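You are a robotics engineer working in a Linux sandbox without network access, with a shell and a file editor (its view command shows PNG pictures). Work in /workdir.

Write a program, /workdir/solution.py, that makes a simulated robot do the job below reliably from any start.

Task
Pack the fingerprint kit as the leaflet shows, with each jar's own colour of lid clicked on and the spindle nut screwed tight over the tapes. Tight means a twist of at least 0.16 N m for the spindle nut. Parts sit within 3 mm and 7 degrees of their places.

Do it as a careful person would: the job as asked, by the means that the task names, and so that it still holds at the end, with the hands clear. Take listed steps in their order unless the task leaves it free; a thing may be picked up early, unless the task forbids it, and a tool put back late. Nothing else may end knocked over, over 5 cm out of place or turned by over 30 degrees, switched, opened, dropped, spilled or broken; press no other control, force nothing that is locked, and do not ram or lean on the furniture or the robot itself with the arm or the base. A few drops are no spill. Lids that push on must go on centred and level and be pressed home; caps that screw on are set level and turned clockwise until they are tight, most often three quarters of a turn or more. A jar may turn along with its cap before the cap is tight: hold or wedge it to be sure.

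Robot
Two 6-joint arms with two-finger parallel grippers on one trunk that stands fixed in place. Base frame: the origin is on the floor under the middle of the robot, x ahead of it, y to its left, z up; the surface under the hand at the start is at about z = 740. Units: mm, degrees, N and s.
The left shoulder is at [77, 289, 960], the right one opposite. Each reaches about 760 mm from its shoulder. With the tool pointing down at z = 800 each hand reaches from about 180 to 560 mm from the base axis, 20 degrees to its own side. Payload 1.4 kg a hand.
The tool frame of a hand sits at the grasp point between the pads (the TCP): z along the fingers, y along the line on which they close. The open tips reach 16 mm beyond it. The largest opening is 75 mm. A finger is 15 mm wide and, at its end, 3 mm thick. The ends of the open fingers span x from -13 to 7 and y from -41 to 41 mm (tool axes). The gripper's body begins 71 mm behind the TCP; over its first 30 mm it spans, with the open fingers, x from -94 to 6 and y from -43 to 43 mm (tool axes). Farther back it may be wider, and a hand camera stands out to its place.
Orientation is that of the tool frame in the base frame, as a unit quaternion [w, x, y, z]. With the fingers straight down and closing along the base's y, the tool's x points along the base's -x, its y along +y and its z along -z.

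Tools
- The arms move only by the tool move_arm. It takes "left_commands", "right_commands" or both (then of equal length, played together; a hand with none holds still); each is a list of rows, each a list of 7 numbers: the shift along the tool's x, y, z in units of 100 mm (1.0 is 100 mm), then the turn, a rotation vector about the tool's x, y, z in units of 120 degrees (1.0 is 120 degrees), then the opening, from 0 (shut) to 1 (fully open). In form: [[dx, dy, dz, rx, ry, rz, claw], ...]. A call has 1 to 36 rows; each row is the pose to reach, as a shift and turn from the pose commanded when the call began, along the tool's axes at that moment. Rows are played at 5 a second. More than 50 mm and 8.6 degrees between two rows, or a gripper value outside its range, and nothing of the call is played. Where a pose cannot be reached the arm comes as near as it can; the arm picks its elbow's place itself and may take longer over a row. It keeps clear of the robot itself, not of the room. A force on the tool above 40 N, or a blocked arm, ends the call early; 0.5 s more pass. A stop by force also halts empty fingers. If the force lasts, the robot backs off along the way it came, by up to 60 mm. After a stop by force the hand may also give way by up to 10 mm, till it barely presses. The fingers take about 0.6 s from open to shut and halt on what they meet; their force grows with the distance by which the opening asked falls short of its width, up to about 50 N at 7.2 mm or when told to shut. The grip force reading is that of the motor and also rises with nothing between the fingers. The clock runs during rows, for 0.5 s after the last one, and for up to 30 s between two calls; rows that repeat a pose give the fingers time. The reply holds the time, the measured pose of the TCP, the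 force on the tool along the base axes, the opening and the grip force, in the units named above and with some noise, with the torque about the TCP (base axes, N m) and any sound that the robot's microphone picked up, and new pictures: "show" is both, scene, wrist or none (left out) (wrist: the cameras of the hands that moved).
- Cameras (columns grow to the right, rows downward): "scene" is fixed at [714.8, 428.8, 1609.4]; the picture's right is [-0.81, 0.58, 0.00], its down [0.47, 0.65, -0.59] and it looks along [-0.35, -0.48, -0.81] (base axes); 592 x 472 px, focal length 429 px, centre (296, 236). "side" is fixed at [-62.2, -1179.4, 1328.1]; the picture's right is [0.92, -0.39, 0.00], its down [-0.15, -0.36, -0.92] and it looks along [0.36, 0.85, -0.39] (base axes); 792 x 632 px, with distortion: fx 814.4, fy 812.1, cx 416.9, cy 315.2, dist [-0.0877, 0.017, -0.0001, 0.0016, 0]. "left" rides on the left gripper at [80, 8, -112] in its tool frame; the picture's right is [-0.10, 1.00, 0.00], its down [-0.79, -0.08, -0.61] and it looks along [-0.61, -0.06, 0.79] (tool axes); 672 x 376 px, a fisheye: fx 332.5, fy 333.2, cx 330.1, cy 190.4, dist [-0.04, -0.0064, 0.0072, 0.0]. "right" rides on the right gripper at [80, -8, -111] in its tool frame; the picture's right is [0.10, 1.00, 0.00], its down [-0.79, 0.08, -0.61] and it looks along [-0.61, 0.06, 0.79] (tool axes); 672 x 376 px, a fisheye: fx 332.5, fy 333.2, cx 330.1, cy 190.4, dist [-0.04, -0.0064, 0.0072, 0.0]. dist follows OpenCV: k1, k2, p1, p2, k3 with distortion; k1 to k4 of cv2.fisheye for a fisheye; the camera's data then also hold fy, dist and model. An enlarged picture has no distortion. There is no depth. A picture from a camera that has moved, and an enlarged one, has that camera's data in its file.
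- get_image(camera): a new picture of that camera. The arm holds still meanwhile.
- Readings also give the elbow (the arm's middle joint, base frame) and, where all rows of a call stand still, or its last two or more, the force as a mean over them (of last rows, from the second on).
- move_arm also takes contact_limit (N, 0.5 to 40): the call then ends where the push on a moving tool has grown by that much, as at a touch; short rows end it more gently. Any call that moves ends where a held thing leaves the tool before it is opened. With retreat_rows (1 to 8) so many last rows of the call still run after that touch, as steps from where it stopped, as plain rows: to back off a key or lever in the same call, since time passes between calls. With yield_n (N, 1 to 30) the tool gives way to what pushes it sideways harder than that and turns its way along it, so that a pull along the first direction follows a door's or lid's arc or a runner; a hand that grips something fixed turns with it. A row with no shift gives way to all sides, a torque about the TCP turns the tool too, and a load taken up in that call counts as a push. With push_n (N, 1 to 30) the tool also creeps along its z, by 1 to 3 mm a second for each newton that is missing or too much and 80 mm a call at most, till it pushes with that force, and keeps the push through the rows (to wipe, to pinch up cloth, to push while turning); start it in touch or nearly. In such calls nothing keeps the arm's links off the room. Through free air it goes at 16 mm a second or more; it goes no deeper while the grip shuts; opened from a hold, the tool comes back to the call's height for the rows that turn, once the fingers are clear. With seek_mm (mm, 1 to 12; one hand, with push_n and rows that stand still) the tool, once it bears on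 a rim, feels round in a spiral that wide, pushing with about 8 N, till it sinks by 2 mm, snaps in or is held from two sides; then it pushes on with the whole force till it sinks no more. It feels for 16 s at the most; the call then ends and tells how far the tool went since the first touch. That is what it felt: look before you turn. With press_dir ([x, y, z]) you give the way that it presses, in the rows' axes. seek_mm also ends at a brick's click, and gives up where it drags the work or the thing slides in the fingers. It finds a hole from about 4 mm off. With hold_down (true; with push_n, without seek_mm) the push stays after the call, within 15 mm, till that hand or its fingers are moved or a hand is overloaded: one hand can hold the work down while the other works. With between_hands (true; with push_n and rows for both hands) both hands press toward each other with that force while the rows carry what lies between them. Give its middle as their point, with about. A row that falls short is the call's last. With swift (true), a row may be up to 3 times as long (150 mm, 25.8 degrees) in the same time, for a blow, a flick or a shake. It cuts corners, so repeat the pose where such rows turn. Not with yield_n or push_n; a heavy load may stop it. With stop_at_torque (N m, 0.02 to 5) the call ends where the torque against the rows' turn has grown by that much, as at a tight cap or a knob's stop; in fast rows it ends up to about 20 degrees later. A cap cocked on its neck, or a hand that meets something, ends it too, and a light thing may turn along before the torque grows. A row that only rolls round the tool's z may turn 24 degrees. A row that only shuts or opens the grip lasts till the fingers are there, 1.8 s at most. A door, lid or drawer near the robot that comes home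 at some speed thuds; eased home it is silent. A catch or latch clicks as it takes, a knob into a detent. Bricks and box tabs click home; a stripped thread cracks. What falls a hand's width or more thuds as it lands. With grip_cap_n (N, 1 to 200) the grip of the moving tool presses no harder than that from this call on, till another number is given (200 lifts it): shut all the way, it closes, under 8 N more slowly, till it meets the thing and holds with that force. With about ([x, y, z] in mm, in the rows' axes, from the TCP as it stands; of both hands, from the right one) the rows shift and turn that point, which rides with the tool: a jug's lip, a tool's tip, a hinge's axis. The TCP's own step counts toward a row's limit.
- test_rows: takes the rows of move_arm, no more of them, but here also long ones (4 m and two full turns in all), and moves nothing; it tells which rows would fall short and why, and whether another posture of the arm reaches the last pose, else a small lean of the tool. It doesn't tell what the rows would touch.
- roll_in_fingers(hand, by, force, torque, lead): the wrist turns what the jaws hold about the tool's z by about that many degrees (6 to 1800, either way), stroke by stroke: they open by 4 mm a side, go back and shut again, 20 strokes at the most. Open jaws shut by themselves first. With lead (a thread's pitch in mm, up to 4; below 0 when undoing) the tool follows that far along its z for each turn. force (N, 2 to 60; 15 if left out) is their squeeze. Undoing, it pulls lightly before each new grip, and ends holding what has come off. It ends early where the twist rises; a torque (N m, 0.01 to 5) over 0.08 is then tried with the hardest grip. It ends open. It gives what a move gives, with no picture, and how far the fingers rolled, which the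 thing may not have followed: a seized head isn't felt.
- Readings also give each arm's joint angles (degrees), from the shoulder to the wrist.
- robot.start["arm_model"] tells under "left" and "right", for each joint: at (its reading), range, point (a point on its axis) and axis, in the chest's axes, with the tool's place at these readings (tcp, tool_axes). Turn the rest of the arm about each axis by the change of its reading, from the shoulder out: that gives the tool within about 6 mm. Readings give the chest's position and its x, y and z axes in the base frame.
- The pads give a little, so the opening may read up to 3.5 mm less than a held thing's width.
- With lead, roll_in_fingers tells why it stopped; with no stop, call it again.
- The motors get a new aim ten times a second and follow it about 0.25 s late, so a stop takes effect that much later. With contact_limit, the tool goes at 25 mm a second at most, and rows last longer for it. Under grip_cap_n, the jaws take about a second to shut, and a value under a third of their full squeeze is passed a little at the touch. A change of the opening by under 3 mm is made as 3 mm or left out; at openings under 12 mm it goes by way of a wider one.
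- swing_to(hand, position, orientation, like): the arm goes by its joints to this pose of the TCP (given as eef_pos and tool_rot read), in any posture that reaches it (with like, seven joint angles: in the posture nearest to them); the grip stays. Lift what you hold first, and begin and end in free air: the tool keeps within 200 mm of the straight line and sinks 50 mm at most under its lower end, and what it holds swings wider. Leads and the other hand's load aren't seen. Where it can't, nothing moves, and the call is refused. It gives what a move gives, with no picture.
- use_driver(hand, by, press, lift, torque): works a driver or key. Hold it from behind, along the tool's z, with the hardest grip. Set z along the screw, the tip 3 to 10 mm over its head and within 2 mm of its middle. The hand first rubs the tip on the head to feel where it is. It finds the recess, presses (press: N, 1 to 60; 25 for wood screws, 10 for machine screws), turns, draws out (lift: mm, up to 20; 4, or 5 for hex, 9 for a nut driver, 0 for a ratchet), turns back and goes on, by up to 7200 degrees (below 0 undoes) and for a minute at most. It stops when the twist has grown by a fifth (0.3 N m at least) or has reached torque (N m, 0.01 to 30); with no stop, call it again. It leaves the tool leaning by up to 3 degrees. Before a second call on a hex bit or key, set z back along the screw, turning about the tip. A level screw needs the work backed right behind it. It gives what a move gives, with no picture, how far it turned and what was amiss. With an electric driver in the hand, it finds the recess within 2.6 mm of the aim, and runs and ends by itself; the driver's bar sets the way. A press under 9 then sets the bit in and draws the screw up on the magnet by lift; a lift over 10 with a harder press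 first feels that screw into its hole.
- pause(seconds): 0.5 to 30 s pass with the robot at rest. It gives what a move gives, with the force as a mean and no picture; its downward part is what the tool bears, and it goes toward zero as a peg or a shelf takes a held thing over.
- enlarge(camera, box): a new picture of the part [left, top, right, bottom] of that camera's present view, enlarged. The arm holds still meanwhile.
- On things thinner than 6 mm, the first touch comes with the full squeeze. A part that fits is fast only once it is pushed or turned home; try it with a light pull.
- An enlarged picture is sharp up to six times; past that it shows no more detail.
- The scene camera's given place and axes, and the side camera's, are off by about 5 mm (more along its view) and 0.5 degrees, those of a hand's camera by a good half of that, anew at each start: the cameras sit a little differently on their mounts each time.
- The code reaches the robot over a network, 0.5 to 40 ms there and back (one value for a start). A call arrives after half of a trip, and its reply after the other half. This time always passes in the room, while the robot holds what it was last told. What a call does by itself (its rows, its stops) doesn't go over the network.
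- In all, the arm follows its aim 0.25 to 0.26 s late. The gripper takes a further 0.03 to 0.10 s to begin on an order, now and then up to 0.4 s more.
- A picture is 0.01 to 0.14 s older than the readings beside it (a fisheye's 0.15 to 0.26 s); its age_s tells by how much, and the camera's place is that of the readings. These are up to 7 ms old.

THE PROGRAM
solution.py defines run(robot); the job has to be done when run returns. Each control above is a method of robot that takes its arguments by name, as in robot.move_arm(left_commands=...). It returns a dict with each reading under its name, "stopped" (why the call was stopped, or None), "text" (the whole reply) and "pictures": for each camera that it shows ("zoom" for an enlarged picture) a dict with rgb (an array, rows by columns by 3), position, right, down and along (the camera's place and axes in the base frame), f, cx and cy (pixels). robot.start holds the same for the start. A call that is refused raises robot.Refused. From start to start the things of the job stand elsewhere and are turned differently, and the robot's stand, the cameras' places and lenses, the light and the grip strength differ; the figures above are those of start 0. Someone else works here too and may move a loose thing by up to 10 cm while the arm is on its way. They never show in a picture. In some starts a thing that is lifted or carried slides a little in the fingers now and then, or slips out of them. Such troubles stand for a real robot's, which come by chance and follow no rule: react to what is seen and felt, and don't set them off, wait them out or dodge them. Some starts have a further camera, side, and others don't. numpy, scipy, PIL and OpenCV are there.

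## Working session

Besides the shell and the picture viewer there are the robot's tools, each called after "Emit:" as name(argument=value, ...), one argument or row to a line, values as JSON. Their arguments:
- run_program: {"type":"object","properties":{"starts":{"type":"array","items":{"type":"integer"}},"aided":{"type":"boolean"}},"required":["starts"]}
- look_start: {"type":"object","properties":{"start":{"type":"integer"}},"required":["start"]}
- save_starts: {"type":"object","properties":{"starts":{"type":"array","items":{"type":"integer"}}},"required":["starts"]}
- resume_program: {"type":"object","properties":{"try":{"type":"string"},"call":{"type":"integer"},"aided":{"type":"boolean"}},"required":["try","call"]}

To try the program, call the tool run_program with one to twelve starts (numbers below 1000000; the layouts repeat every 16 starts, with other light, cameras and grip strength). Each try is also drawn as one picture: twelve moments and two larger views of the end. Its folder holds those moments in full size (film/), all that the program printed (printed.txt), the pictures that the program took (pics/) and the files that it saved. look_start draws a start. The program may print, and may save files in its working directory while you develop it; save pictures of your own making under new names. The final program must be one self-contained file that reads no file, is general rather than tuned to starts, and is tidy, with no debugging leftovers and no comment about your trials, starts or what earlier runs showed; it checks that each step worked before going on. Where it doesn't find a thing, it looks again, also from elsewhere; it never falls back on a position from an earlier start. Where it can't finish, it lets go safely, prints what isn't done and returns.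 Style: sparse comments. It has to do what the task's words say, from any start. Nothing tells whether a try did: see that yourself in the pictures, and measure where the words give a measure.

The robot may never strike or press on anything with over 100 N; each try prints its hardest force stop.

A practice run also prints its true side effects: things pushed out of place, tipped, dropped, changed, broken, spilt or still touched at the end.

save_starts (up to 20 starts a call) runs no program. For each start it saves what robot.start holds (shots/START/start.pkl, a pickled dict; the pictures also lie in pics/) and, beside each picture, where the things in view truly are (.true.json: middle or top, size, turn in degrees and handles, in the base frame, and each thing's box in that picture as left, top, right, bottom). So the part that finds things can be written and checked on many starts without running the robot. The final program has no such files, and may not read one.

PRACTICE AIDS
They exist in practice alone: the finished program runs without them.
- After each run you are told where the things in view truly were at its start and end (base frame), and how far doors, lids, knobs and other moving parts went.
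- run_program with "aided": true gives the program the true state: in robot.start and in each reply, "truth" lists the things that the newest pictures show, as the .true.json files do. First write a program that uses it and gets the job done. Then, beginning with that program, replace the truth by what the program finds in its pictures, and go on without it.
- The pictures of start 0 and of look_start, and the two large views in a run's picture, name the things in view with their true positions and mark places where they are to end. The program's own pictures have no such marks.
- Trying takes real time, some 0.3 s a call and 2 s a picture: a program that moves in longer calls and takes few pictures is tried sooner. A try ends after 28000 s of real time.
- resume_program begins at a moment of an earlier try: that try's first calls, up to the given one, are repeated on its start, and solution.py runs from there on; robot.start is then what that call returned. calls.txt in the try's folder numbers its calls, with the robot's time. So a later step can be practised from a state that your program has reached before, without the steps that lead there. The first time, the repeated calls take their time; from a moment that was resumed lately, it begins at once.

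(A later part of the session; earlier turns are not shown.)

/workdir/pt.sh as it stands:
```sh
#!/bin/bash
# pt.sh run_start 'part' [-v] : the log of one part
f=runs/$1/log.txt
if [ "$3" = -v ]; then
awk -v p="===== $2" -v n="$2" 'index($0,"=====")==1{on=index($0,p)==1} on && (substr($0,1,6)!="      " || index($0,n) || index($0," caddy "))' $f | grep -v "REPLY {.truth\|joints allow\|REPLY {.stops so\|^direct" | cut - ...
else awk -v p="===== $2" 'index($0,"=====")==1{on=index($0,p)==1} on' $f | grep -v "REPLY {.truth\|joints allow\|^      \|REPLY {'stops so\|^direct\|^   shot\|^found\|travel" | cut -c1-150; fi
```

Emit:
run_program(
  starts=[166,168,169,170,171,172,173,174,175,176],
)

```text
start 166: the program ran to its end; ended at 1067 s after 585 calls; force stops 0; side effects: none; picture: runs/053_start166/film.png
truly, at the start (base frame, mm): kit caddy middle [379.0, -19.0, 788.0], turned -86.0 degrees; powder jar middle [192.0, 162.0, 763.0], turned 1.0 degrees; powder jar middle [284.0, 269.0, 763.0], turned 175.0 degrees; powder jar middle [394.0, 439.0, 763.0], turned 25.0 degrees; powder brush middle [376.0, 334.0, 813.0], turned -94.0 degrees; powder brush middle [369.0, 230.0, 813.0], turned -94.0 degrees; magnetic wand middle [372.0, 282.0, 797.0], turned -94.0 degrees; card pack middle [467.0, -299.0, 781.0], turned -120.0 degrees; card pack middle [443.0, -341.0, 781.0], turned -120.0 degrees; ink box middle [492.0, -258.0, 781.0], turned -120.0 degrees; ultraviolet torch middle [306.0, -456.0, 783.0], turned 93.0 degrees; brass loupe middle [524.0, -111.0, 762.0], turned 70.0 degrees; lifting tape roll middle [229.0, -155.0, 752.0], turned -93.0 degrees; lifting tape roll middle [203.0, -259.0, 752.0], turned 31.0 degrees; jar lid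 middle [204.0, 299.0, 747.0], turned 15.0 degrees; jar lid middle [534.0, 183.0, 747.0], turned -10.0 degrees
truly, at the end (base frame, mm): kit caddy middle [380.0, -19.0, 788.0], turned -86.0 degrees; powder jar middle [329.0, 103.0, 775.0], turned -31.0 degrees; powder jar middle [336.0, 37.0, 775.0], turned -164.0 degrees; powder jar middle [340.0, -26.0, 775.0], turned -108.0 degrees; powder brush middle [410.0, 124.0, 819.0], turned -122.0 degrees; powder brush middle [415.0, 82.0, 819.0], turned -176.0 degrees; magnetic wand middle [418.0, 39.0, 803.0], turned 170.0 degrees; card pack middle [345.0, -88.0, 785.0], turned -86.0 degrees; card pack middle [348.0, -125.0, 785.0], turned -85.0 degrees; ink box middle [350.0, -164.0, 785.0], turned -86.0 degrees; ultraviolet torch middle [421.0, -10.0, 795.0], turned 91.0 degrees; brass loupe middle [425.0, -69.0, 774.0], turned 134.0 degrees; lifting tape roll middle [428.0, -140.0, 786.0], turned -47.0 degrees; lifting tape roll middle [429.0, -142.0, 810.0], turned 15.0 degrees; jar lid middle [329.0, 103.0, 796.0], turned -16.0 degrees; jar lid middle [336.0, 37.0, 796.0], turned 55.0 degrees
The kit is packed.

start 168: the program ran to its end; ended at 1108 s after 601 calls; force stops 0; side effects: none; picture: runs/053_start168/film.png
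truly, at the start (base frame, mm): kit caddy middle [321.0, -46.0, 788.0], turned 112.0 degrees; powder jar middle [360.0, 482.0, 763.0], turned -57.0 degrees; powder jar middle [543.0, 358.0, 763.0], turned 111.0 degrees; powder jar middle [222.0, 236.0, 763.0], turned -94.0 degrees; powder brush middle [435.0, 314.0, 813.0], turned -109.0 degrees; powder brush middle [402.0, 215.0, 813.0], turned -109.0 degrees; magnetic wand middle [419.0, 264.0, 797.0], turned -109.0 degrees; card pack middle [501.0, -338.0, 781.0], turned -84.0 degrees; card pack middle [506.0, -386.0, 781.0], turned -84.0 degrees; ink box middle [496.0, -291.0, 781.0], turned -84.0 degrees; ultraviolet torch middle [404.0, -438.0, 783.0], turned -130.0 degrees; brass loupe middle [194.0, -323.0, 762.0], turned -170.0 degrees; lifting tape roll middle [525.0, -62.0, 752.0], turned -171.0 degrees; lifting tape roll middle [291.0, -375.0, 752.0], turned -163.0 degrees; jar lid middle [571.0, 187.0, 747.0], turned -119.0 degrees; jar lid middle [237.0, 309.0, 747.0], turned 154.0 degrees
truly, at the end (base frame, mm): kit caddy middle [321.0, -46.0, 788.0], turned 112.0 degrees; powder jar middle [405.0, -148.0, 775.0], turned -131.0 degrees; powder jar middle [380.0, -87.0, 775.0], turned 66.0 degrees; powder jar middle [355.0, -26.0, 775.0], turned -67.0 degrees; powder brush middle [318.0, -153.0, 819.0], turned 134.0 degrees; powder brush middle [334.0, -192.0, 819.0], turned 145.0 degrees; magnetic wand middle [303.0, -113.0, 803.0], turned -58.0 degrees; card pack middle [334.0, 30.0, 785.0], turned 112.0 degrees; card pack middle [319.0, 66.0, 785.0], turned 112.0 degrees; ink box middle [305.0, 100.0, 785.0], turned 112.0 degrees; ultraviolet torch middle [284.0, -67.0, 795.0], turned -78.0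 degrees; brass loupe middle [261.0, -12.0, 774.0], turned -160.0 degrees; lifting tape roll middle [237.0, 56.0, 810.0], turned -18.0 degrees; lifting tape roll middle [238.0, 56.0, 786.0], turned -100.0 degrees; jar lid middle [405.0, -148.0, 796.0], turned 178.0 degrees; jar lid middle [380.0, -87.0, 796.0], turned -64.0 degrees
black jar: it is not where it was seen
The kit is packed.

start 169: the program ran to its end; ended at 1001 s after 548 calls; force stops 0; side effects: none; picture: runs/053_start169/film.png
truly, at the start (base frame, mm): kit caddy middle [356.0, -18.0, 788.0], turned -90.0 degrees; powder jar middle [594.0, 66.0, 763.0], turned 18.0 degrees; powder jar middle [636.0, 437.0, 763.0], turned -166.0 degrees; powder jar middle [473.0, 401.0, 763.0], turned 89.0 degrees; powder brush middle [565.0, 318.0, 813.0], turned -83.0 degrees; powder brush middle [578.0, 215.0, 813.0], turned -83.0 degrees; magnetic wand middle [571.0, 266.0, 797.0], turned -83.0 degrees; card pack middle [555.0, -340.0, 781.0], turned -90.0 degrees; card pack middle [555.0, -388.0, 781.0], turned -90.0 degrees; ink box middle [555.0, -292.0, 781.0], turned -90.0 degrees; ultraviolet torch middle [404.0, -307.0, 783.0], turned 15.0 degrees; brass loupe middle [644.0, -230.0, 762.0], turned -74.0 degrees; lifting tape roll middle [341.0, -446.0, 752.0], turned 156.0 degrees; lifting tape roll middle [545.0, -172.0, 752.0], turned 99.0 degrees; jar lid middle [293.0, 252.0, 747.0], turned 33.0 degrees; jar lid middle [417.0, 212.0, 747.0], turned -21.0 degrees
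truly, at the end (base frame, mm): kit caddy middle [356.0, -19.0, 788.0], turned -90.0 degrees; powder jar middle [315.0, 107.0, 775.0], turned 7.0 degrees; powder jar middle [316.0, 41.0, 775.0], turned 144.0 degrees; powder jar middle [315.0, -23.0, 775.0], turned -11.0 degrees; powder brush middle [398.0, 80.0, 819.0], turned -97.0 degrees; powder brush middle [398.0, 122.0, 819.0], turned -90.0 degrees; magnetic wand middle [399.0, 38.0, 803.0], turned -72.0 degrees; card pack middle [316.0, -84.0, 785.0], turned -90.0 degrees; card pack middle [316.0, -122.0, 785.0], turned -90.0 degrees; ink box middle [315.0, -160.0, 785.0], turned -90.0 degrees; ultraviolet torch middle [398.0, -13.0, 795.0], turned 129.0 degrees; brass loupe middle [398.0, -72.0, 774.0], turned -68.0 degrees; lifting tape roll middle [395.0, -143.0, 786.0], turned -150.0 degrees; lifting tape roll middle [396.0, -144.0, 810.0], turned 5.0 degrees; jar lid middle [315.0, 107.0, 796.0], turned 9.0 degrees; jar lid middle [316.0, 41.0, 796.0], turned -45.0 degrees
The kit is packed.

start 170: the program ran to its end; ended at 1156 s after 632 calls; force stops 0; side effects: none; picture: runs/053_start170/film.png
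truly, at the start (base frame, mm): kit caddy middle [421.0, 106.0, 788.0], turned -173.0 degrees; powder jar middle [296.0, 258.0, 763.0], turned -179.0 degrees; powder jar middle [334.0, 367.0, 763.0], turned -168.0 degrees; powder jar middle [259.0, 370.0, 763.0], turned -109.0 degrees; powder brush middle [462.0, 388.0, 813.0], turned -93.0 degrees; powder brush middle [457.0, 284.0, 813.0], turned -93.0 degrees; magnetic wand middle [460.0, 336.0, 797.0], turned -93.0 degrees; card pack middle [510.0, -179.0, 781.0], turned -92.0 degrees; card pack middle [508.0, -227.0, 781.0], turned -92.0 degrees; ink box middle [512.0, -131.0, 781.0], turned -92.0 degrees; ultraviolet torch middle [434.0, -36.0, 783.0], turned 19.0 degrees; brass loupe middle [383.0, -230.0, 762.0], turned -169.0 degrees; lifting tape roll middle [249.0, -180.0, 752.0], turned 114.0 degrees; lifting tape roll middle [267.0, -335.0, 752.0], turned -148.0 degrees; jar lid middle [301.0, 460.0, 747.0], turned -142.0 degrees; jar lid middle [550.0, 291.0, 747.0], turned -90.0 degrees
truly, at the end (base frame, mm): kit caddy middle [420.0, 106.0, 788.0], turned -173.0 degrees; powder jar middle [539.0, 162.0, 775.0], turned -76.0 degrees; powder jar middle [476.0, 153.0, 775.0], turned 178.0 degrees; powder jar middle [410.0, 145.0, 775.0], turned -139.0 degrees; powder brush middle [565.0, 82.0, 819.0], turned -119.0 degrees; powder brush middle [523.0, 77.0, 819.0], turned -76.0 degrees; magnetic wand middle [481.0, 72.0, 803.0], turned 116.0 degrees; card pack middle [350.0, 138.0, 785.0], turned -174.0 degrees; card pack middle [313.0, 133.0, 785.0], turned -173.0 degrees; ink box middle [275.0, 128.0, 785.0], turned -173.0 degrees; ultraviolet torch middle [431.0, 65.0, 795.0], turned -17.0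 degrees; brass loupe middle [373.0, 58.0, 774.0], turned -175.0 degrees; lifting tape roll middle [301.0, 51.0, 810.0], turned 125.0 degrees; lifting tape roll middle [301.0, 51.0, 786.0], turned -135.0 degrees; jar lid middle [539.0, 162.0, 796.0], turned 160.0 degrees; jar lid middle [476.0, 153.0, 796.0], turned 168.0 degrees
red lid: it is not where it was seen
The kit is packed.

start 171: the program ran to its end; ended at 1028 s after 559 calls; force stops 0; side effects: none; picture: runs/053_start171/film.png
truly, at the start (base frame, mm): kit caddy middle [374.0, 42.0, 788.0], turned 92.0 degrees; powder jar middle [245.0, 130.0, 763.0], turned -97.0 degrees; powder jar middle [541.0, 229.0, 763.0], turned 156.0 degrees; powder jar middle [266.0, 411.0, 763.0], turned 127.0 degrees; powder brush middle [389.0, 413.0, 813.0], turned -109.0 degrees; powder brush middle [355.0, 315.0, 813.0], turned -109.0 degrees; magnetic wand middle [372.0, 364.0, 797.0], turned -109.0 degrees; card pack middle [449.0, -326.0, 781.0], turned -90.0 degrees; card pack middle [449.0, -374.0, 781.0], turned -90.0 degrees; ink box middle [449.0, -278.0, 781.0], turned -90.0 degrees; ultraviolet torch middle [545.0, -303.0, 783.0], turned -146.0 degrees; brass loupe middle [355.0, -410.0, 762.0], turned -128.0 degrees; lifting tape roll middle [300.0, -248.0, 752.0], turned -79.0 degrees; lifting tape roll middle [233.0, -371.0, 752.0], turned -24.0 degrees; jar lid middle [261.0, 335.0, 747.0], turned -148.0 degrees; jar lid middle [349.0, 515.0, 747.0], turned -97.0 degrees
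truly, at the end (base frame, mm): kit caddy middle [374.0, 42.0, 788.0], turned 92.0 degrees; powder jar middle [418.0, -82.0, 775.0], turned -136.0 degrees; powder jar middle [416.0, -17.0, 775.0], turned 109.0 degrees; powder jar middle [414.0, 48.0, 775.0], turned 62.0 degrees; powder brush middle [338.0, -101.0, 819.0], turned -81.0 degrees; powder brush middle [336.0, -58.0, 819.0], turned -76.0 degrees; magnetic wand middle [334.0, -16.0, 803.0], turned -106.0 degrees; card pack middle [411.0, 109.0, 785.0], turned -88.0 degrees; card pack middle [410.0, 147.0, 785.0], turned 92.0 degrees; ink box middle [408.0, 184.0, 785.0], turned 92.0 degrees; ultraviolet torch middle [332.0, 36.0, 795.0], turned 1.0 degrees; brass loupe middle [330.0, 93.0, 774.0], turned -12.0 degrees; lifting tape roll middle [330.0, 165.0, 786.0], turned -54.0 degrees; lifting tape roll middle [329.0, 165.0, 810.0], turned -148.0 degrees; jar lid middle [418.0, -82.0, 796.0], turned -169.0 degrees; jar lid middle [416.0, -17.0, 796.0], turned -166.0 degrees
The kit is packed.

start 172: the program ran to its end; ended at 1085 s after 597 calls; force stops 0; side effects: none; picture: runs/053_start172/film.png
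truly, at the start (base frame, mm): kit caddy middle [500.0, -111.0, 788.0], turned -90.0 degrees; powder jar middle [641.0, 55.0, 763.0], turned 111.0 degrees; powder jar middle [402.0, 277.0, 763.0], turned 12.0 degrees; powder jar middle [498.0, 154.0, 763.0], turned -69.0 degrees; powder brush middle [594.0, 242.0, 813.0], turned -74.0 degrees; powder brush middle [622.0, 142.0, 813.0], turned -74.0 degrees; magnetic wand middle [608.0, 192.0, 797.0], turned -74.0 degrees; card pack middle [500.0, -405.0, 781.0], turned -93.0 degrees; card pack middle [498.0, -453.0, 781.0], turned -93.0 degrees; ink box middle [502.0, -357.0, 781.0], turned -93.0 degrees; ultraviolet torch middle [340.0, -497.0, 783.0], turned -127.0 degrees; brass loupe middle [434.0, -531.0, 762.0], turned 105.0 degrees; lifting tape roll middle [310.0, -379.0, 752.0], turned 115.0 degrees; lifting tape roll middle [336.0, -260.0, 752.0], turned 179.0 degrees; jar lid middle [429.0, 171.0, 747.0], turned -84.0 degrees; jar lid middle [283.0, 254.0, 747.0], turned 90.0 degrees
truly, at the end (base frame, mm): kit caddy middle [500.0, -111.0, 788.0], turned -91.0 degrees; powder jar middle [462.0, 15.0, 775.0], turned 102.0 degrees; powder jar middle [460.0, -51.0, 775.0], turned -167.0 degrees; powder jar middle [460.0, -115.0, 775.0], turned -93.0 degrees; powder brush middle [543.0, 28.0, 819.0], turned -103.0 degrees; powder brush middle [543.0, -14.0, 819.0], turned -77.0 degrees; magnetic wand middle [541.0, -55.0, 803.0], turned -60.0 degrees; card pack middle [460.0, -177.0, 785.0], turned 90.0 degrees; card pack middle [459.0, -214.0, 785.0], turned 89.0 degrees; ink box middle [459.0, -253.0, 785.0], turned 89.0 degrees; ultraviolet torch middle [542.0, -106.0, 795.0], turned 179.0 degrees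; brass loupe middle [541.0, -165.0, 774.0], turned -135.0 degrees; lifting tape roll middle [540.0, -236.0, 786.0], turned 147.0 degrees; lifting tape roll middle [538.0, -235.0, 810.0], turned 160.0 degrees; jar lid middle [462.0, 15.0, 796.0], turned -101.0 degrees; jar lid middle [460.0, -51.0, 796.0], turned 108.0 degrees
The kit is packed.

start 173: the program ran to its end; ended at 1883 s after 1115 calls; force stops 0; side effects: none; picture: runs/053_start173/film.png
truly, at the start (base frame, mm): kit caddy middle [529.0, 61.0, 788.0], turned -98.0 degrees; powder jar middle [453.0, 286.0, 763.0], turned -136.0 degrees; powder jar middle [367.0, 243.0, 763.0], turned -78.0 degrees; powder jar middle [372.0, 357.0, 763.0], turned 43.0 degrees; powder brush middle [560.0, 398.0, 813.0], turned -91.0 degrees; powder brush middle [558.0, 294.0, 813.0], turned -91.0 degrees; magnetic wand middle [559.0, 346.0, 797.0], turned -91.0 degrees; card pack middle [543.0, -245.0, 781.0], turned -89.0 degrees; card pack middle [544.0, -293.0, 781.0], turned -89.0 degrees; ink box middle [542.0, -197.0, 781.0], turned -89.0 degrees; ultraviolet torch middle [393.0, -382.0, 783.0], turned -175.0 degrees; brass loupe middle [388.0, -206.0, 762.0], turned 69.0 degrees; lifting tape roll middle [367.0, -85.0, 752.0], turned 120.0 degrees; lifting tape roll middle [343.0, -315.0, 752.0], turned 63.0 degrees; jar lid middle [729.0, 478.0, 747.0], turned 79.0 degrees; jar lid middle [477.0, 446.0, 747.0], turned -119.0 degrees
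truly, at the end (base frame, mm): kit caddy middle [529.0, 61.0, 788.0], turned -98.0 degrees; powder jar middle [507.0, 190.0, 775.0], turned 175.0 degrees; powder jar middle [499.0, 126.0, 775.0], turned -177.0 degrees; powder jar middle [489.0, 61.0, 775.0], turned -90.0 degrees; powder brush middle [590.0, 195.0, 819.0], turned -104.0 degrees; powder brush middle [583.0, 153.0, 819.0], turned 23.0 degrees; magnetic wand middle [578.0, 111.0, 803.0], turned -98.0 degrees; card pack middle [480.0, 0.0, 785.0], turned -97.0 degrees; card pack middle [476.0, -37.0, 785.0], turned 82.0 degrees; ink box middle [471.0, -75.0, 785.0], turned -98.0 degrees; ultraviolet torch middle [571.0, 60.0, 795.0], turned -130.0 degrees; brass loupe middle [564.0, 4.0, 774.0], turned 122.0 degrees; lifting tape roll middle [551.0, -68.0, 810.0], turned 111.0 degrees; lifting tape roll middle [553.0, -68.0, 786.0], turned 73.0 degrees; jar lid middle [507.0, 190.0, 796.0], turned 54.0 degrees; jar lid middle [499.0, 126.0, 796.0], turned -164.0 degrees
upper tape: it did not stay in its place
upper tape: the arm was stopped on its way down
upper tape: the arm was stopped on its way down
upper tape: the arm was stopped on its way down
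upper tape: the arm was stopped on its way down
upper tape: it did not stay where it was put
upper tape: it is not to be seen
upper tape: it is not to be seen
upper tape: it is not to be seen
upper tape: it is not to be seen
upper tape: it is not to be seen
Not done: upper tape

start 174: the program ran to its end; ended at 1122 s after 611 calls; force stops 0; side effects: none; picture: runs/053_start174/film.png
truly, at the start (base frame, mm): kit caddy middle [407.0, -65.0, 788.0], turned -86.0 degrees; powder jar middle [583.0, 180.0, 763.0], turned 176.0 degrees; powder jar middle [268.0, -43.0, 763.0], turned -11.0 degrees; powder jar middle [293.0, 204.0, 763.0], turned 49.0 degrees; powder brush middle [495.0, 262.0, 813.0], turned -90.0 degrees; powder brush middle [495.0, 158.0, 813.0], turned -90.0 degrees; magnetic wand middle [495.0, 210.0, 797.0], turned -90.0 degrees; card pack middle [479.0, -401.0, 781.0], turned -81.0 degrees; card pack middle [487.0, -449.0, 781.0], turned -81.0 degrees; ink box middle [471.0, -354.0, 781.0], turned -81.0 degrees; ultraviolet torch middle [609.0, -363.0, 783.0], turned 35.0 degrees; brass loupe middle [542.0, -160.0, 762.0], turned -95.0 degrees; lifting tape roll middle [247.0, -282.0, 752.0], turned 86.0 degrees; lifting tape roll middle [302.0, -492.0, 752.0], turned -139.0 degrees; jar lid middle [436.0, 398.0, 747.0], turned 137.0 degrees; jar lid middle [661.0, 254.0, 747.0], turned -168.0 degrees
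truly, at the end (base frame, mm): kit caddy middle [407.0, -65.0, 788.0], turned -86.0 degrees; powder jar middle [358.0, 56.0, 775.0], turned 152.0 degrees; powder jar middle [363.0, -8.0, 775.0], turned -18.0 degrees; powder jar middle [367.0, -72.0, 775.0], turned -60.0 degrees; powder brush middle [442.0, 36.0, 819.0], turned -171.0 degrees; powder brush middle [439.0, 78.0, 819.0], turned -99.0 degrees; magnetic wand middle [445.0, -6.0, 803.0], turned -153.0 degrees; card pack middle [372.0, -134.0, 785.0], turned 95.0 degrees; card pack middle [375.0, -171.0, 785.0], turned 95.0 degrees; ink box middle [378.0, -209.0, 785.0], turned 94.0 degrees; ultraviolet torch middle [448.0, -57.0, 795.0], turned 75.0 degrees; brass loupe middle [454.0, -114.0, 774.0], turned 133.0 degrees; lifting tape roll middle [457.0, -186.0, 810.0], turned 97.0 degrees; lifting tape roll middle [457.0, -186.0, 786.0], turned -51.0 degrees; jar lid middle [358.0, 56.0, 796.0], turned 82.0 degrees; jar lid middle [363.0, -8.0, 796.0], turned 161.0 degrees
loupe: it is not where it was seen
The kit is packed.

start 175: the program ran to its end; ended at 1085 s after 587 calls; force stops 0; side effects: none; picture: runs/053_start175/film.png
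truly, at the start (base frame, mm): kit caddy middle [385.0, -62.0, 788.0], turned -90.0 degrees; powder jar middle [355.0, 224.0, 763.0], turned -68.0 degrees; powder jar middle [220.0, 146.0, 763.0], turned 151.0 degrees; powder jar middle [659.0, 82.0, 763.0], turned 175.0 degrees; powder brush middle [437.0, 272.0, 813.0], turned -80.0 degrees; powder brush middle [455.0, 170.0, 813.0], turned -80.0 degrees; magnetic wand middle [446.0, 221.0, 797.0], turned -80.0 degrees; card pack middle [471.0, -424.0, 781.0], turned -64.0 degrees; card pack middle [491.0, -467.0, 781.0], turned -64.0 degrees; ink box middle [450.0, -381.0, 781.0], turned -64.0 degrees; ultraviolet torch middle [277.0, -361.0, 783.0], turned -78.0 degrees; brass loupe middle [323.0, -294.0, 762.0], turned -76.0 degrees; lifting tape roll middle [524.0, -214.0, 752.0], turned 65.0 degrees; lifting tape roll middle [242.0, -241.0, 752.0], turned -74.0 degrees; jar lid middle [554.0, 70.0, 747.0], turned 131.0 degrees; jar lid middle [229.0, 280.0, 747.0], turned -158.0 degrees
truly, at the end (base frame, mm): kit caddy middle [386.0, -62.0, 788.0], turned -90.0 degrees; powder jar middle [345.0, 63.0, 775.0], turned -38.0 degrees; powder jar middle [345.0, -2.0, 775.0], turned 140.0 degrees; powder jar middle [345.0, -67.0, 775.0], turned 144.0 degrees; powder brush middle [428.0, 78.0, 819.0], turned -48.0 degrees; powder brush middle [427.0, 36.0, 819.0], turned -167.0 degrees; magnetic wand middle [428.0, -5.0, 803.0], turned 151.0 degrees; card pack middle [346.0, -128.0, 785.0], turned 90.0 degrees; card pack middle [346.0, -166.0, 785.0], turned 90.0 degrees; ink box middle [345.0, -204.0, 785.0], turned 90.0 degrees; ultraviolet torch middle [428.0, -57.0, 795.0], turned 24.0 degrees; brass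 loupe middle [428.0, -115.0, 774.0], turned -88.0 degrees; lifting tape roll middle [425.0, -187.0, 786.0], turned 71.0 degrees; lifting tape roll middle [426.0, -186.0, 810.0], turned -138.0 degrees; jar lid middle [345.0, 63.0, 796.0], turned 5.0 degrees; jar lid middle [345.0, -2.0, 796.0], turned -146.0 degrees
The kit is packed.

start 176: the program ran to its end; ended at 1218 s after 674 calls; force stops 0; side effects: none; picture: runs/053_start176/film.png
truly, at the start (base frame, mm): kit caddy middle [383.0, -36.0, 788.0], turned 5.0 degrees; powder jar middle [244.0, 143.0, 763.0], turned -52.0 degrees; powder jar middle [378.0, 354.0, 763.0], turned -165.0 degrees; powder jar middle [554.0, 276.0, 763.0], turned 99.0 degrees; powder brush middle [454.0, 245.0, 813.0], turned -94.0 degrees; powder brush middle [447.0, 141.0, 813.0], turned -94.0 degrees; magnetic wand middle [451.0, 193.0, 797.0], turned -94.0 degrees; card pack middle [407.0, -379.0, 781.0], turned -120.0 degrees; card pack middle [383.0, -421.0, 781.0], turned -120.0 degrees; ink box middle [431.0, -337.0, 781.0], turned -120.0 degrees; ultraviolet torch middle [553.0, -347.0, 783.0], turned 137.0 degrees; brass loupe middle [547.0, -223.0, 762.0], turned -136.0 degrees; lifting tape roll middle [271.0, -316.0, 752.0], turned 0.0 degrees; lifting tape roll middle [232.0, -424.0, 752.0], turned -110.0 degrees; jar lid middle [370.0, 265.0, 747.0], turned 87.0 degrees; jar lid middle [360.0, 162.0, 747.0], turned -32.0 degrees
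truly, at the end (base frame, mm): kit caddy middle [383.0, -36.0, 788.0], turned 5.0 degrees; powder jar middle [262.0, -88.0, 775.0], turned -132.0 degrees; powder jar middle [327.0, -81.0, 775.0], turned -145.0 degrees; powder jar middle [392.0, -76.0, 775.0], turned 62.0 degrees; powder brush middle [240.0, -7.0, 819.0], turned -168.0 degrees; powder brush middle [281.0, -3.0, 819.0], turned -55.0 degrees; magnetic wand middle [323.0, 0.0, 803.0], turned -97.0 degrees; card pack middle [452.0, -69.0, 785.0], turned -175.0 degrees; card pack middle [490.0, -66.0, 785.0], turned -175.0 degrees; ink box middle [527.0, -63.0, 785.0], turned -174.0 degrees; ultraviolet torch middle [374.0, 7.0, 795.0], turned -73.0 degrees; brass loupe middle [431.0, 10.0, 774.0], turned -142.0 degrees; lifting tape roll middle [504.0, 16.0, 786.0], turned 127.0 degrees; lifting tape roll middle [503.0, 15.0, 810.0], turned 88.0 degrees; jar lid middle [262.0, -88.0, 796.0], turned -22.0 degrees; jar lid middle [327.0, -81.0, 796.0], turned -45.0 degrees
outer brush: it does not sit right
The kit is packed.
```

```bash
cd /workdir; python3 st.py 053; ./pt.sh 053_start173 'upper tape' | head -90
```

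```text
## 053_start166
   black lid: L-30/13 ns RIM ns*2 snap
   white lid: L-10/12 RIM*2 snap
   spindle nut: R-5/5 <the torque grew by the amo> strokes right -0.00 192.00 <the torque grew by the amo>*2
## 053_start168
   black jar: L-25/13 F(it is not where it was s) L25/13
   spindle nut: R-5/6 strokes right 5.00 192.00 <the torque grew by the amo>*2
## 053_start169
   spindle nut: R25/9 strokes right -0.00 192.00 <the torque grew by the amo>*2
## 053_start170
   red lid: L-15/13 F(it is not where it was s) L25/16 RIM snap
   spindle nut: L-10/7 <the torque grew by the amo> strokes right -0.00 192.00 <the torque grew by the amo>*2
## 053_start171
   spindle nut: R-25/11 <the torque grew by the amo> strokes left -0.00 192.00 <the torque grew by the amo>*2
## 053_start172
   spindle nut: R10/8 seek strokes right 10.00 192.00 <the torque grew by the amo>*2
## 053_start173
   spindle nut: L42/55 strokes right 41.25 108.00 <the torque grew by the amo>*2
   upper tape: F(it did not stay in its p) L37/16 ns*2 F(the arm was stopped on i) ns*2 F(the arm was stopped on i) L37/22 ns*2 F(the arm was stopped on i) ns*2 F(the arm was stopped on i) F(it did not stay where it) F(it is not to be seen)*5
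## 053_start174
   spindle nut: R-5/7 strokes right -0.00 192.00 <the torque grew by the amo>*2
   loupe: R15/6 F(it is not where it was s) R30/11
## 053_start175
   spindle nut: L-10/30> R-5/6 <the torque grew by the amo> strokes right -5.00 192.00 <the torque grew by the amo>*2
## 053_start176
   black lid: L-0/12 RIM snap
   spindle nut: L25/10 <the torque grew by the amo> strokes right 47.50 132.00 <the torque grew by the amo>*2
   outer brush: L-5/2 F(it does not sit right) R-15/1
===== upper tape 92.32
plan upper tape 9.19 right Grip(width=54, tips=5, heading=None) pitch 25.00 heading 36.00 site None q [ 33.44  30.7  121.88   5.91  87.67  -2.58]
    lower [ 0.3   0.32 -0.53] dq [ 0.26  3.14  1.36 -4.33  0.    0.  ] err [ 0.01 -0.03 -0.19  0.45  0.03 -0.  ]
    lower [-0.92  0.25 -0.45] dq [ 0.13  4.69  1.2  -5.64  0.    0.  ] err [-0.09  0.08 -0.36  0.43 -0.03 -0.08]
  off [ 0.76  0.79  0.15  0.26 -0.12  0.25]
  gripped 52.80
  in hand [0.28 0.23 1.26 0.05 0.05 0.24] 52.80
  bring 22.14 [24.44 58.16 56.01 44.27 90.01  2.04]
  align [ 0.73 -0.72 64.41] 0.07 +- [0.21 0.2  0.2  0.14 0.15 0.71] force [-10.1  -4.9  -1.5] cams 1
    lower [ 0.56 -0.18 -0.42] dq [-0.33  0.93  4.32 -5.32  0.    0.  ] err [-0.12 -0.25  0.44 -0.24 -0.17 -0.27]
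    DOUBT caddy right share [0.92] [0.96] merit 17.58 22.43 [-1.2  -1.22  0.22 -0.05 -0.04  0.07]
  align [ 1.4   1.58 38.29] 0.05 +- [0.19 0.18 0.17 0.13 0.15 0.71] force [-0.5 -0.9  1.7] cams 1
    lower [-1.24  0.14 -2.05] dq [ 0.34  0.2   1.85 -2.05  0.    0.  ] err [-0.08 -0.48  0.61 -0.68 -0.06 -0.3 ]
    lower [-1.79 -0.62 -0.99] dq [-0.08 -0.06  2.02 -2.38  0.    0.  ] err [-0.    0.17 -0.52  0.09 -0.01 -0.07]
    lower [-0.11 -0.49  0.92] dq [-0.08  0.42  1.35 -2.05  0.    0.  ] err [ 0.   -0.04  0.34 -0.43 -0.12 -0.06]
  crept 7 29.92 [ 0.47 -0.12 13.11] force 2.50
  crept 5 13.11 [0.26 0.48 0.17] force 3.50
  seated upper tape [-0.53  0.21  0.13] 0.29 caddy [529.6   60.76 774.17]
===== upper tape 146.98
  colour 0.31 share [0.37, 0.28] [82, 82]
FAILURE upper tape it did not stay in its place 
gone ['upper tape']
plan upper tape 15.79 left Grip(width=54, tips=5, heading=None) pitch 37.50 heading 84.00 site None q [ -0.96  63.56  59.98  52.69 127.73  80.85]
    lower [1.69 1.   0.94] dq [-0.22  1.2   2.82 -3.89  0.    0.  ] err [-0.    0.04  0.01  0.28 -0.36 -0.2 ]
    lower [-0.01 -0.03 -0.04] dq [ 0.26  2.69  1.72 -4.03  0.    0.  ] err [-0.    0.51 -1.07  0.98 -0.01 -0.09]
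  off [ 0.1   0.06  0.01  0.32 -0.28 -0.23]
  gripped 49.90
  in hand [-0.   -0.03  0.33 -0.36  0.04  0.05] 49.90
  bring -37.90 [36.41 62.   52.78 28.38 89.02 -1.33]
  NOT SEEN in hand
  align [-0.33  0.5  63.87] 0.27 +- [0.52 1.08 0.79 0.82 0.71 0.71] force [-10.9   7.6  -2. ] cams 3
    lower [ 3.98 -2.95  3.96] dq [ 0.07  0.13  5.43 -5.61  0.    0.  ] err [-0.   -0.19  0.75  0.49  0.03  0.12]
  NOT SEEN in hand
  align [ 2.37  4.34 42.96] 1.07 +- [0.6  1.15 0.96 0.88 0.71 0.71] force [ 5.5 -3.9  6.7] cams 3
    BLOCKED [10.83 -7.72 10.42]
FAILURE upper tape the arm was stopped on its way down 
  bring -19.90 [ 38.87  63.76  49.12  31.92 101.65  14.83]
  NOT SEEN in hand
  align [ 0.51 -2.73 61.47] 0.43 +- [0.77 1.19 1.11 0.93 0.72 0.72] force [-11.5   8.7  -2.8] cams 3
    lower [ 0.29 -0.63  4.01] dq [-0.16 -0.15  5.5  -5.94  0.    0.  ] err [-0.03  0.3   0.3  -0.27  0.03  0.28]
  NOT SEEN in hand
  align [ 0.73  0.55 43.56] 0.34 +- [0.53 1.14 0.84 0.97 0.72 0.72] force [-0.8 -0.1  0.5] cams 3
    BLOCKED [10.08 -5.79 10.57]
FAILURE upper tape the arm was stopped on its way down 
  bring 83.95 [ -1.1   63.43  60.22  52.52 127.98  80.9 ]
plan upper tape 22.49 left Grip(width=54, tips=5, heading=None) pitch 37.50 heading 84.15 site None q [ -1.3   63.26  60.62  52.48 127.59  80.92]
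    lower [ 0.64 -0.52 -0.13] dq [ 0.21  1.64  1.81 -3.06  0.    0.  ] err [-0.11  0.   -0.03  0.13  0.02 -0.18]
    lower [ 0.1  -0.08 -0.66] dq [-0.27  2.62  1.75 -4.25  0.    0.  ] err [ 0.04  0.08 -0.32  0.38  0.02 -0.11]
  off [ 0.46 -0.09  0.48  0.1  -0.04 -0.32]
  gripped 49.90
  in hand [ 0.02  0.24  0.85  0.02 -0.   -0.18] 49.90
  bring -49.67 [ 34.9   63.48  49.73  31.28  80.99 -12.27]
  NOT SEEN in hand
  align [ 0.42 -2.24 61.88] 0.28 +- [0.78 1.15 1.08 0.83 0.71 0.71] force [-6.5  4.9 -1.2] cams 3
    lower [ 2.49 -2.68  3.54] dq [-0.38  0.26  4.85 -5.43  0.    0.  ] err [-0.08 -0.01  0.52  0.38 -0.02 -0.18]
  NOT SEEN in hand
  align [ 2.3   2.84 42.54] 0.79 +- [0.78 1.17 1.1  0.88 0.71 0.72] force [ 5.1 -3.3  7.7] cams 3
    BLOCKED [ 7.98 -6.8  11.03]
FAILURE upper tape the arm was stopped on its way down 
  bring -19.67 [ 38.87  64.13  48.05  32.9  101.67  15.11]
  NOT SEEN in hand
  align [ 1.13 -1.69 63.99] 0.06 +- [0.52 1.13 0.83 0.92 0.71 0.71] force [-10.9   8.   -3. ] cams 3
    lower [ 2.99 -0.59  3.62] dq [-0.17 -0.03  5.76 -5.85  0.    0.  ] err [ 0.14  0.37 -0.03  0.59  0.09  0.04]
  NOT SEEN in hand
  align [-0.36  3.28 43.64] 0.77 +- [0.52 1.14 0.84 0.97 0.72 0.72] force [ 6.3 -5.4  4.5] cams 3
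    BLOCKED [10.85 -5.23 12.37]
FAILURE upper tape the arm was stopped on its way down 
  bring 84.33 [ -1.29  63.33  60.44  52.63 127.61  81.19]
  colour 0.31 share [0.0, 0.0] [20, 22]
FAILURE upper tape it did not stay where it was put 
gone ['upper tape']
FAILURE upper tape it is not to be seen 
gone ['upper tape']
FAILURE upper tape it is not to be seen 
gone ['upper tape']
FAILURE upper tape it is not to be seen 
gone ['upper tape']
FAILURE upper tape it is not to be seen 
gone ['upper tape']
FAILURE upper tape it is not to be seen 
```

View /workdir/runs/053_start173/film.png

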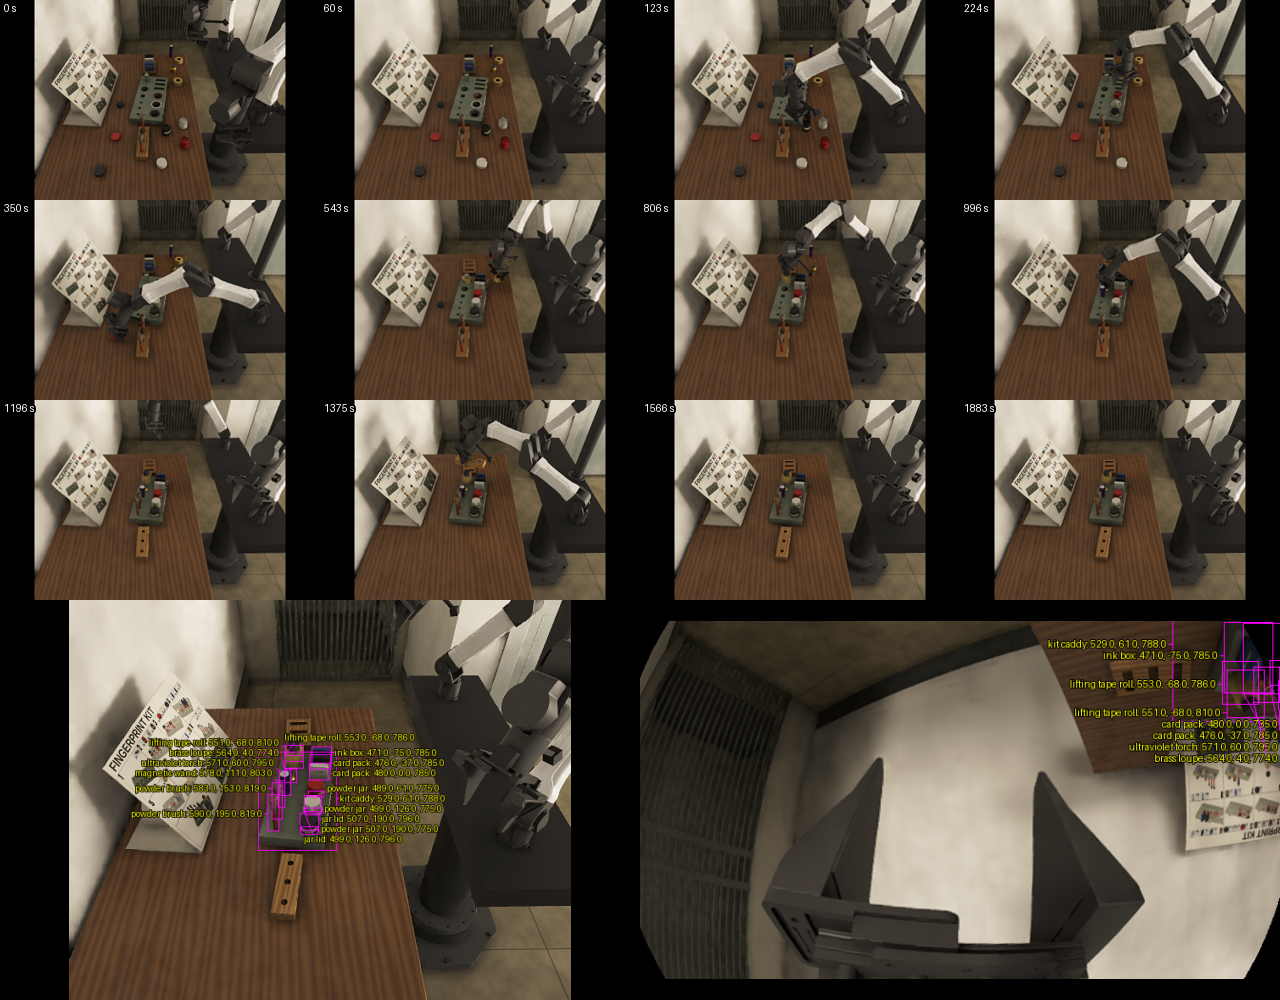

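```bash
cd /workdir && f=runs/053_start173/log.txt; n=$(grep -n "===== upper tape" $f | tail -1 | cut -d: -f1); tail -n +$n $f | grep "upper tape\|shot\|gripped" | awk '/shot/{s=$0;next}{if(s)print s;s="";print}' | head -40 | cut -c1-150; cat runs/05[123]_start*/log.txt | awk '/^plan/{match($0,/width=[0-9.]+/);w=substr($0,RSTART+6,RLENGTH-6)} /gripped/{d=$2-w; if(!(w in lo)||d<lo[w])lo[w]=d; if(!(w in hi)||d>hi[w])hi[w]=d;n[w]++} END{for(w in n)print w,n[w],lo[w],hi[w]}'; ./pt.sh 053_start176 'outer brush' | head -40
```

```text
===== upper tape 146.98
      scene upper tape NO share 0.37 n 30 of 82 sur 0.19 [-0. -0. -0.  0. -0.  0.]
      side upper tape NO share 0.28 n 23 of 82 sur 0.10 [-0. -0.  0.  0.  0.  0.]
   shot 198 t 1131.50
FAILURE upper tape it did not stay in its place 
   shot 220 t 1204.40
gone ['upper tape']
found upper tape 0.23 [563.75 381.25] 0.00 next []
   shot 226 t 1208.40
plan upper tape 15.79 left Grip(width=54, tips=5, heading=None) pitch 37.50 heading 84.00 site None q [ -0.96  63.56  59.98  52.69 127.73  80.85]
   shot 232 t 1219.60
  gripped 49.90
      left upper tape NO share 0.26 n 32 of 121 sur 1.92 [0.47 0.22 0.81 0.47 0.36 0.  ]
      left upper tape NO share 0.26 n 32 of 121 sur 1.92 [0.47 0.22 0.81 0.47 0.36 0.  ]
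      scene upper tape NO share 0.26 n 32 of 118 sur 2.04 [ 1.01  1.61 -0.13  0.08 -0.39  0.02]
      side upper tape NO share 0.30 n 18 of 61 sur 1.31 [-0.38 -0.64 -0.65 -0.31  0.67 -0.01]
   shot 235 t 1225.70
      left upper tape NO share 0.20 n 24 of 121 sur 1.68 [-0.24  0.98  0.86  0.31  0.31 -0.  ]
      left upper tape NO share 0.19 n 23 of 121 sur 1.60 [-0.16  0.92  0.86  0.3   0.34 -0.  ]
      scene upper tape NO share 0.26 n 12 of 50 sur 3.41 [ 0.56 -3.07  0.85  0.33  0.12 -0.04]
      side upper tape NO share 0.17 n 7 of 44 sur 1.48 [-0.12  0.75  0.71  0.63 -0.34  0.03]
   shot 238 t 1240.60
      left upper tape NO share 0.17 n 21 of 121 sur 1.44 [-0.38  0.56  0.59  0.55  0.25 -0.01]
      left upper tape NO share 0.19 n 23 of 121 sur 1.47 [-0.39  0.57  0.59  0.57  0.32 -0.01]
      scene upper tape NO share 0.39 n 17 of 49 sur 2.93 [ 0.62 -1.85  1.43 -0.67  0.67 -0.04]
      side upper tape NO share 0.16 n 6 of 42 sur 2.83 [-0.61 -1.74  1.6   0.32 -0.42  0.03]
   shot 241 t 1245.50
FAILURE upper tape the arm was stopped on its way down 
      left upper tape NO share 0.23 n 27 of 121 sur 2.10 [-0.56  1.19  0.64 -0.36  0.32 -0.01]
      left upper tape NO share 0.22 n 26 of 121 sur 2.15 [-0.6   1.17  0.65 -0.36  0.34 -0.01]
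      scene upper tape NO share 0.27 n 11 of 43 sur 2.04 [ 0.59 -1.43  1.18 -0.81  0.13 -0.05]
      side upper tape NO share 0.39 n 12 of 35 sur 1.95 [-0.47  0.39  1.47  0.97 -0.45  0.05]
   shot 244 t 1262.80
      left upper tape NO share 0.20 n 24 of 121 sur 2.48 [-0.77  1.58  0.31  0.46  0.44 -0.01]
      left upper tape NO share 0.20 n 24 of 121 sur 2.51 [-0.78  1.6   0.3   0.47  0.41 -0.01]
      scene upper tape NO share 0.19 n 7 of 42 sur 2.98 [ 0.44 -2.01  1.46 -1.76  0.08 -0.02]
      side upper tape NO share 0.30 n 9 of 34 sur 2.56 [-0.63 -0.32  1.67 -0.88  0.11  0.02]
   shot 247 t 1267.60
FAILURE upper tape the arm was stopped on its way down 
      left upper tape NO share 0.24 n 29 of 121 sur 1.13 [-0.08 -0.28  0.89 -0.23  0.04  0.  ]
15.8 25 -1.2 -0.8
44.8 78 -2.3 -1.3
28.8 25 -1.1 -0.7
16 8 -0.5 -0.5
24 51 -2.3 -1.1
35 26 -0.4 1.1
36 379 -2.3 -1
42 79 -1.8 -0.8
54 56 -4.1 -0.7
56 75 -1.6 -0.2
===== outer brush 107.65
plan outer brush 1.85 left Grip(width=24, tips=112, heading=None) pitch -5.00 heading 37.67 site None q [ 2.58 44.62 68.25 73.18 87.41 42.26]
    lower [ 0.18 -1.1   0.28] dq [-0.44  0.22  3.94 -4.31  0.    0.  ] err [-0.13 -0.09  0.23 -0.13  0.03 -0.21]
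    lower [ 0.72  0.38 -0.54] dq [-0.09  0.81  6.04 -6.91  0.    0.  ] err [ 0.03 -0.16  0.18  0.02 -0.03  0.  ]
  off [-0.85 -0.13  0.47  0.08  0.03 -0.27]
  gripped 22.70
  in hand [ 1.42 -0.65  1.79  0.1  -0.28 -0.4 ] 22.70
  bring -60.32 [59.06 36.87 79.84 69.87 90.81  0.86]
  align [-2.82 -2.06 47.59] 0.47 +- [0.21 0.26 0.47 0.11 0.09 0.71] force [-4.1  7.  -1.2] cams 1
    lower [ 0.63 -0.3  -0.35] dq [-0.59  0.58  2.06 -2.45  0.   -0.98] err [ 0.05  0.06 -0.13  0.23 -0.02 -0.01]
  align [ 1.05 -0.46 34.58] 0.39 +- [0.19 0.23 0.41 0.1  0.08 0.71] force [-1.3  1.1  1.2] cams 1
    lower [ 0.15 -0.39 -0.45] dq [ 0.33  0.36  1.66 -1.84  0.    0.  ] err [ 0.13 -0.08  0.04  0.09  0.07  0.03]
  crept 7 24.55 [ 0.02 -0.54 12.34] force 1.10
  crept 6 12.34 [0.03 0.01 2.03] force 2.10
    DOUBT outer brush left share [0.29] [0.7] merit -10.04 14.15 [-0.59  1.07 -0.06  1.26  2.72  0.01]
    DOUBT outer brush left+scene+side share [0.29 0.58 0.  ] [0.7  0.77 0.  ] merit -8.05 27.53 [-0.61  1.09 -0.06  1.27  2.73  0.01]
  seated outer brush [-2.58  1.84  0.16] 2.77 caddy [383.53 -35.21 774.08]
FAILURE outer brush it does not sit right 
gone []
plan outer brush 1.19 right Grip(width=24, tips=112, heading=None) pitch -15.00 heading 35.10 site None q [57.51 39.36 77.17 72.56 85.3  20.51]
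    lower [0.17 0.24 0.48] dq [-0.3   0.42  4.3  -4.91  0.    0.  ] err [ 0.07 -0.06  0.19 -0.13  0.07 -0.05]
    lower [-0.41 -0.43  0.2 ] dq [ 0.39  1.31  5.31 -6.58  0.    0.  ] err [-0.03  0.04 -0.05 -0.06 -0.03 -0.09]
  off [ 0.61 -0.08 -0.05  0.24  0.02  0.15]
  gripped 22.50
  in hand [ 0.03 -1.42  1.22 -0.47 -0.23  0.14] 22.50
  bring 59.11 [60.68 41.79 73.87 74.68 88.13 -0.29]
  align [-1.56  0.88 48.73] 0.07 +- [0.17 0.21 0.51 0.1  0.08 0.71] force [-1.7 -3.5  1.1] cams 1
    lower [-0.9   0.55 -0.02] dq [-0.38  0.18  2.81 -3.04  0.   -1.11] err [-0.08 -0.31  0.44 -0.29  0.06 -0.19]
    DOUBT caddy right share [0.89] [0.88] merit 19.79 20.10 [ 0.06 -1.05  0.51 -0.01 -0.01 -0.23]
  align [-0.96  1.05 34.75] 0.41 +- [0.18 0.21 0.51 0.14 0.11 0.71] force [-1.2 -0.6  1.7] cams 1
    lower [-0.19 -0.34 -0.95] dq [-0.15 -0.12  2.26 -2.36  0.    0.  ] err [ 0.01 -0.04 -0.2   0.19 -0.06  0.21]
  crept 7 24.05 [ 0.81  0.55 12.78] force 1.20
  crept 6 12.78 [0.83 0.24 1.02] force 2.70
  seated outer brush [-0.49  0.05 -0.03] 0.52 caddy [383.66 -35.37 774.09]
===== outer brush 147.60
    DOUBT outer brush scene+side share [0.82 0.88] [0.82 0.88] merit 35.07 35.93 [-0.09 -0.02 -0.01 -0.14  0.09 -0.  ]
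  seated outer brush [0.31 0.33 0.11] 0.17 caddy [383.44 -35.19 774.08]
```

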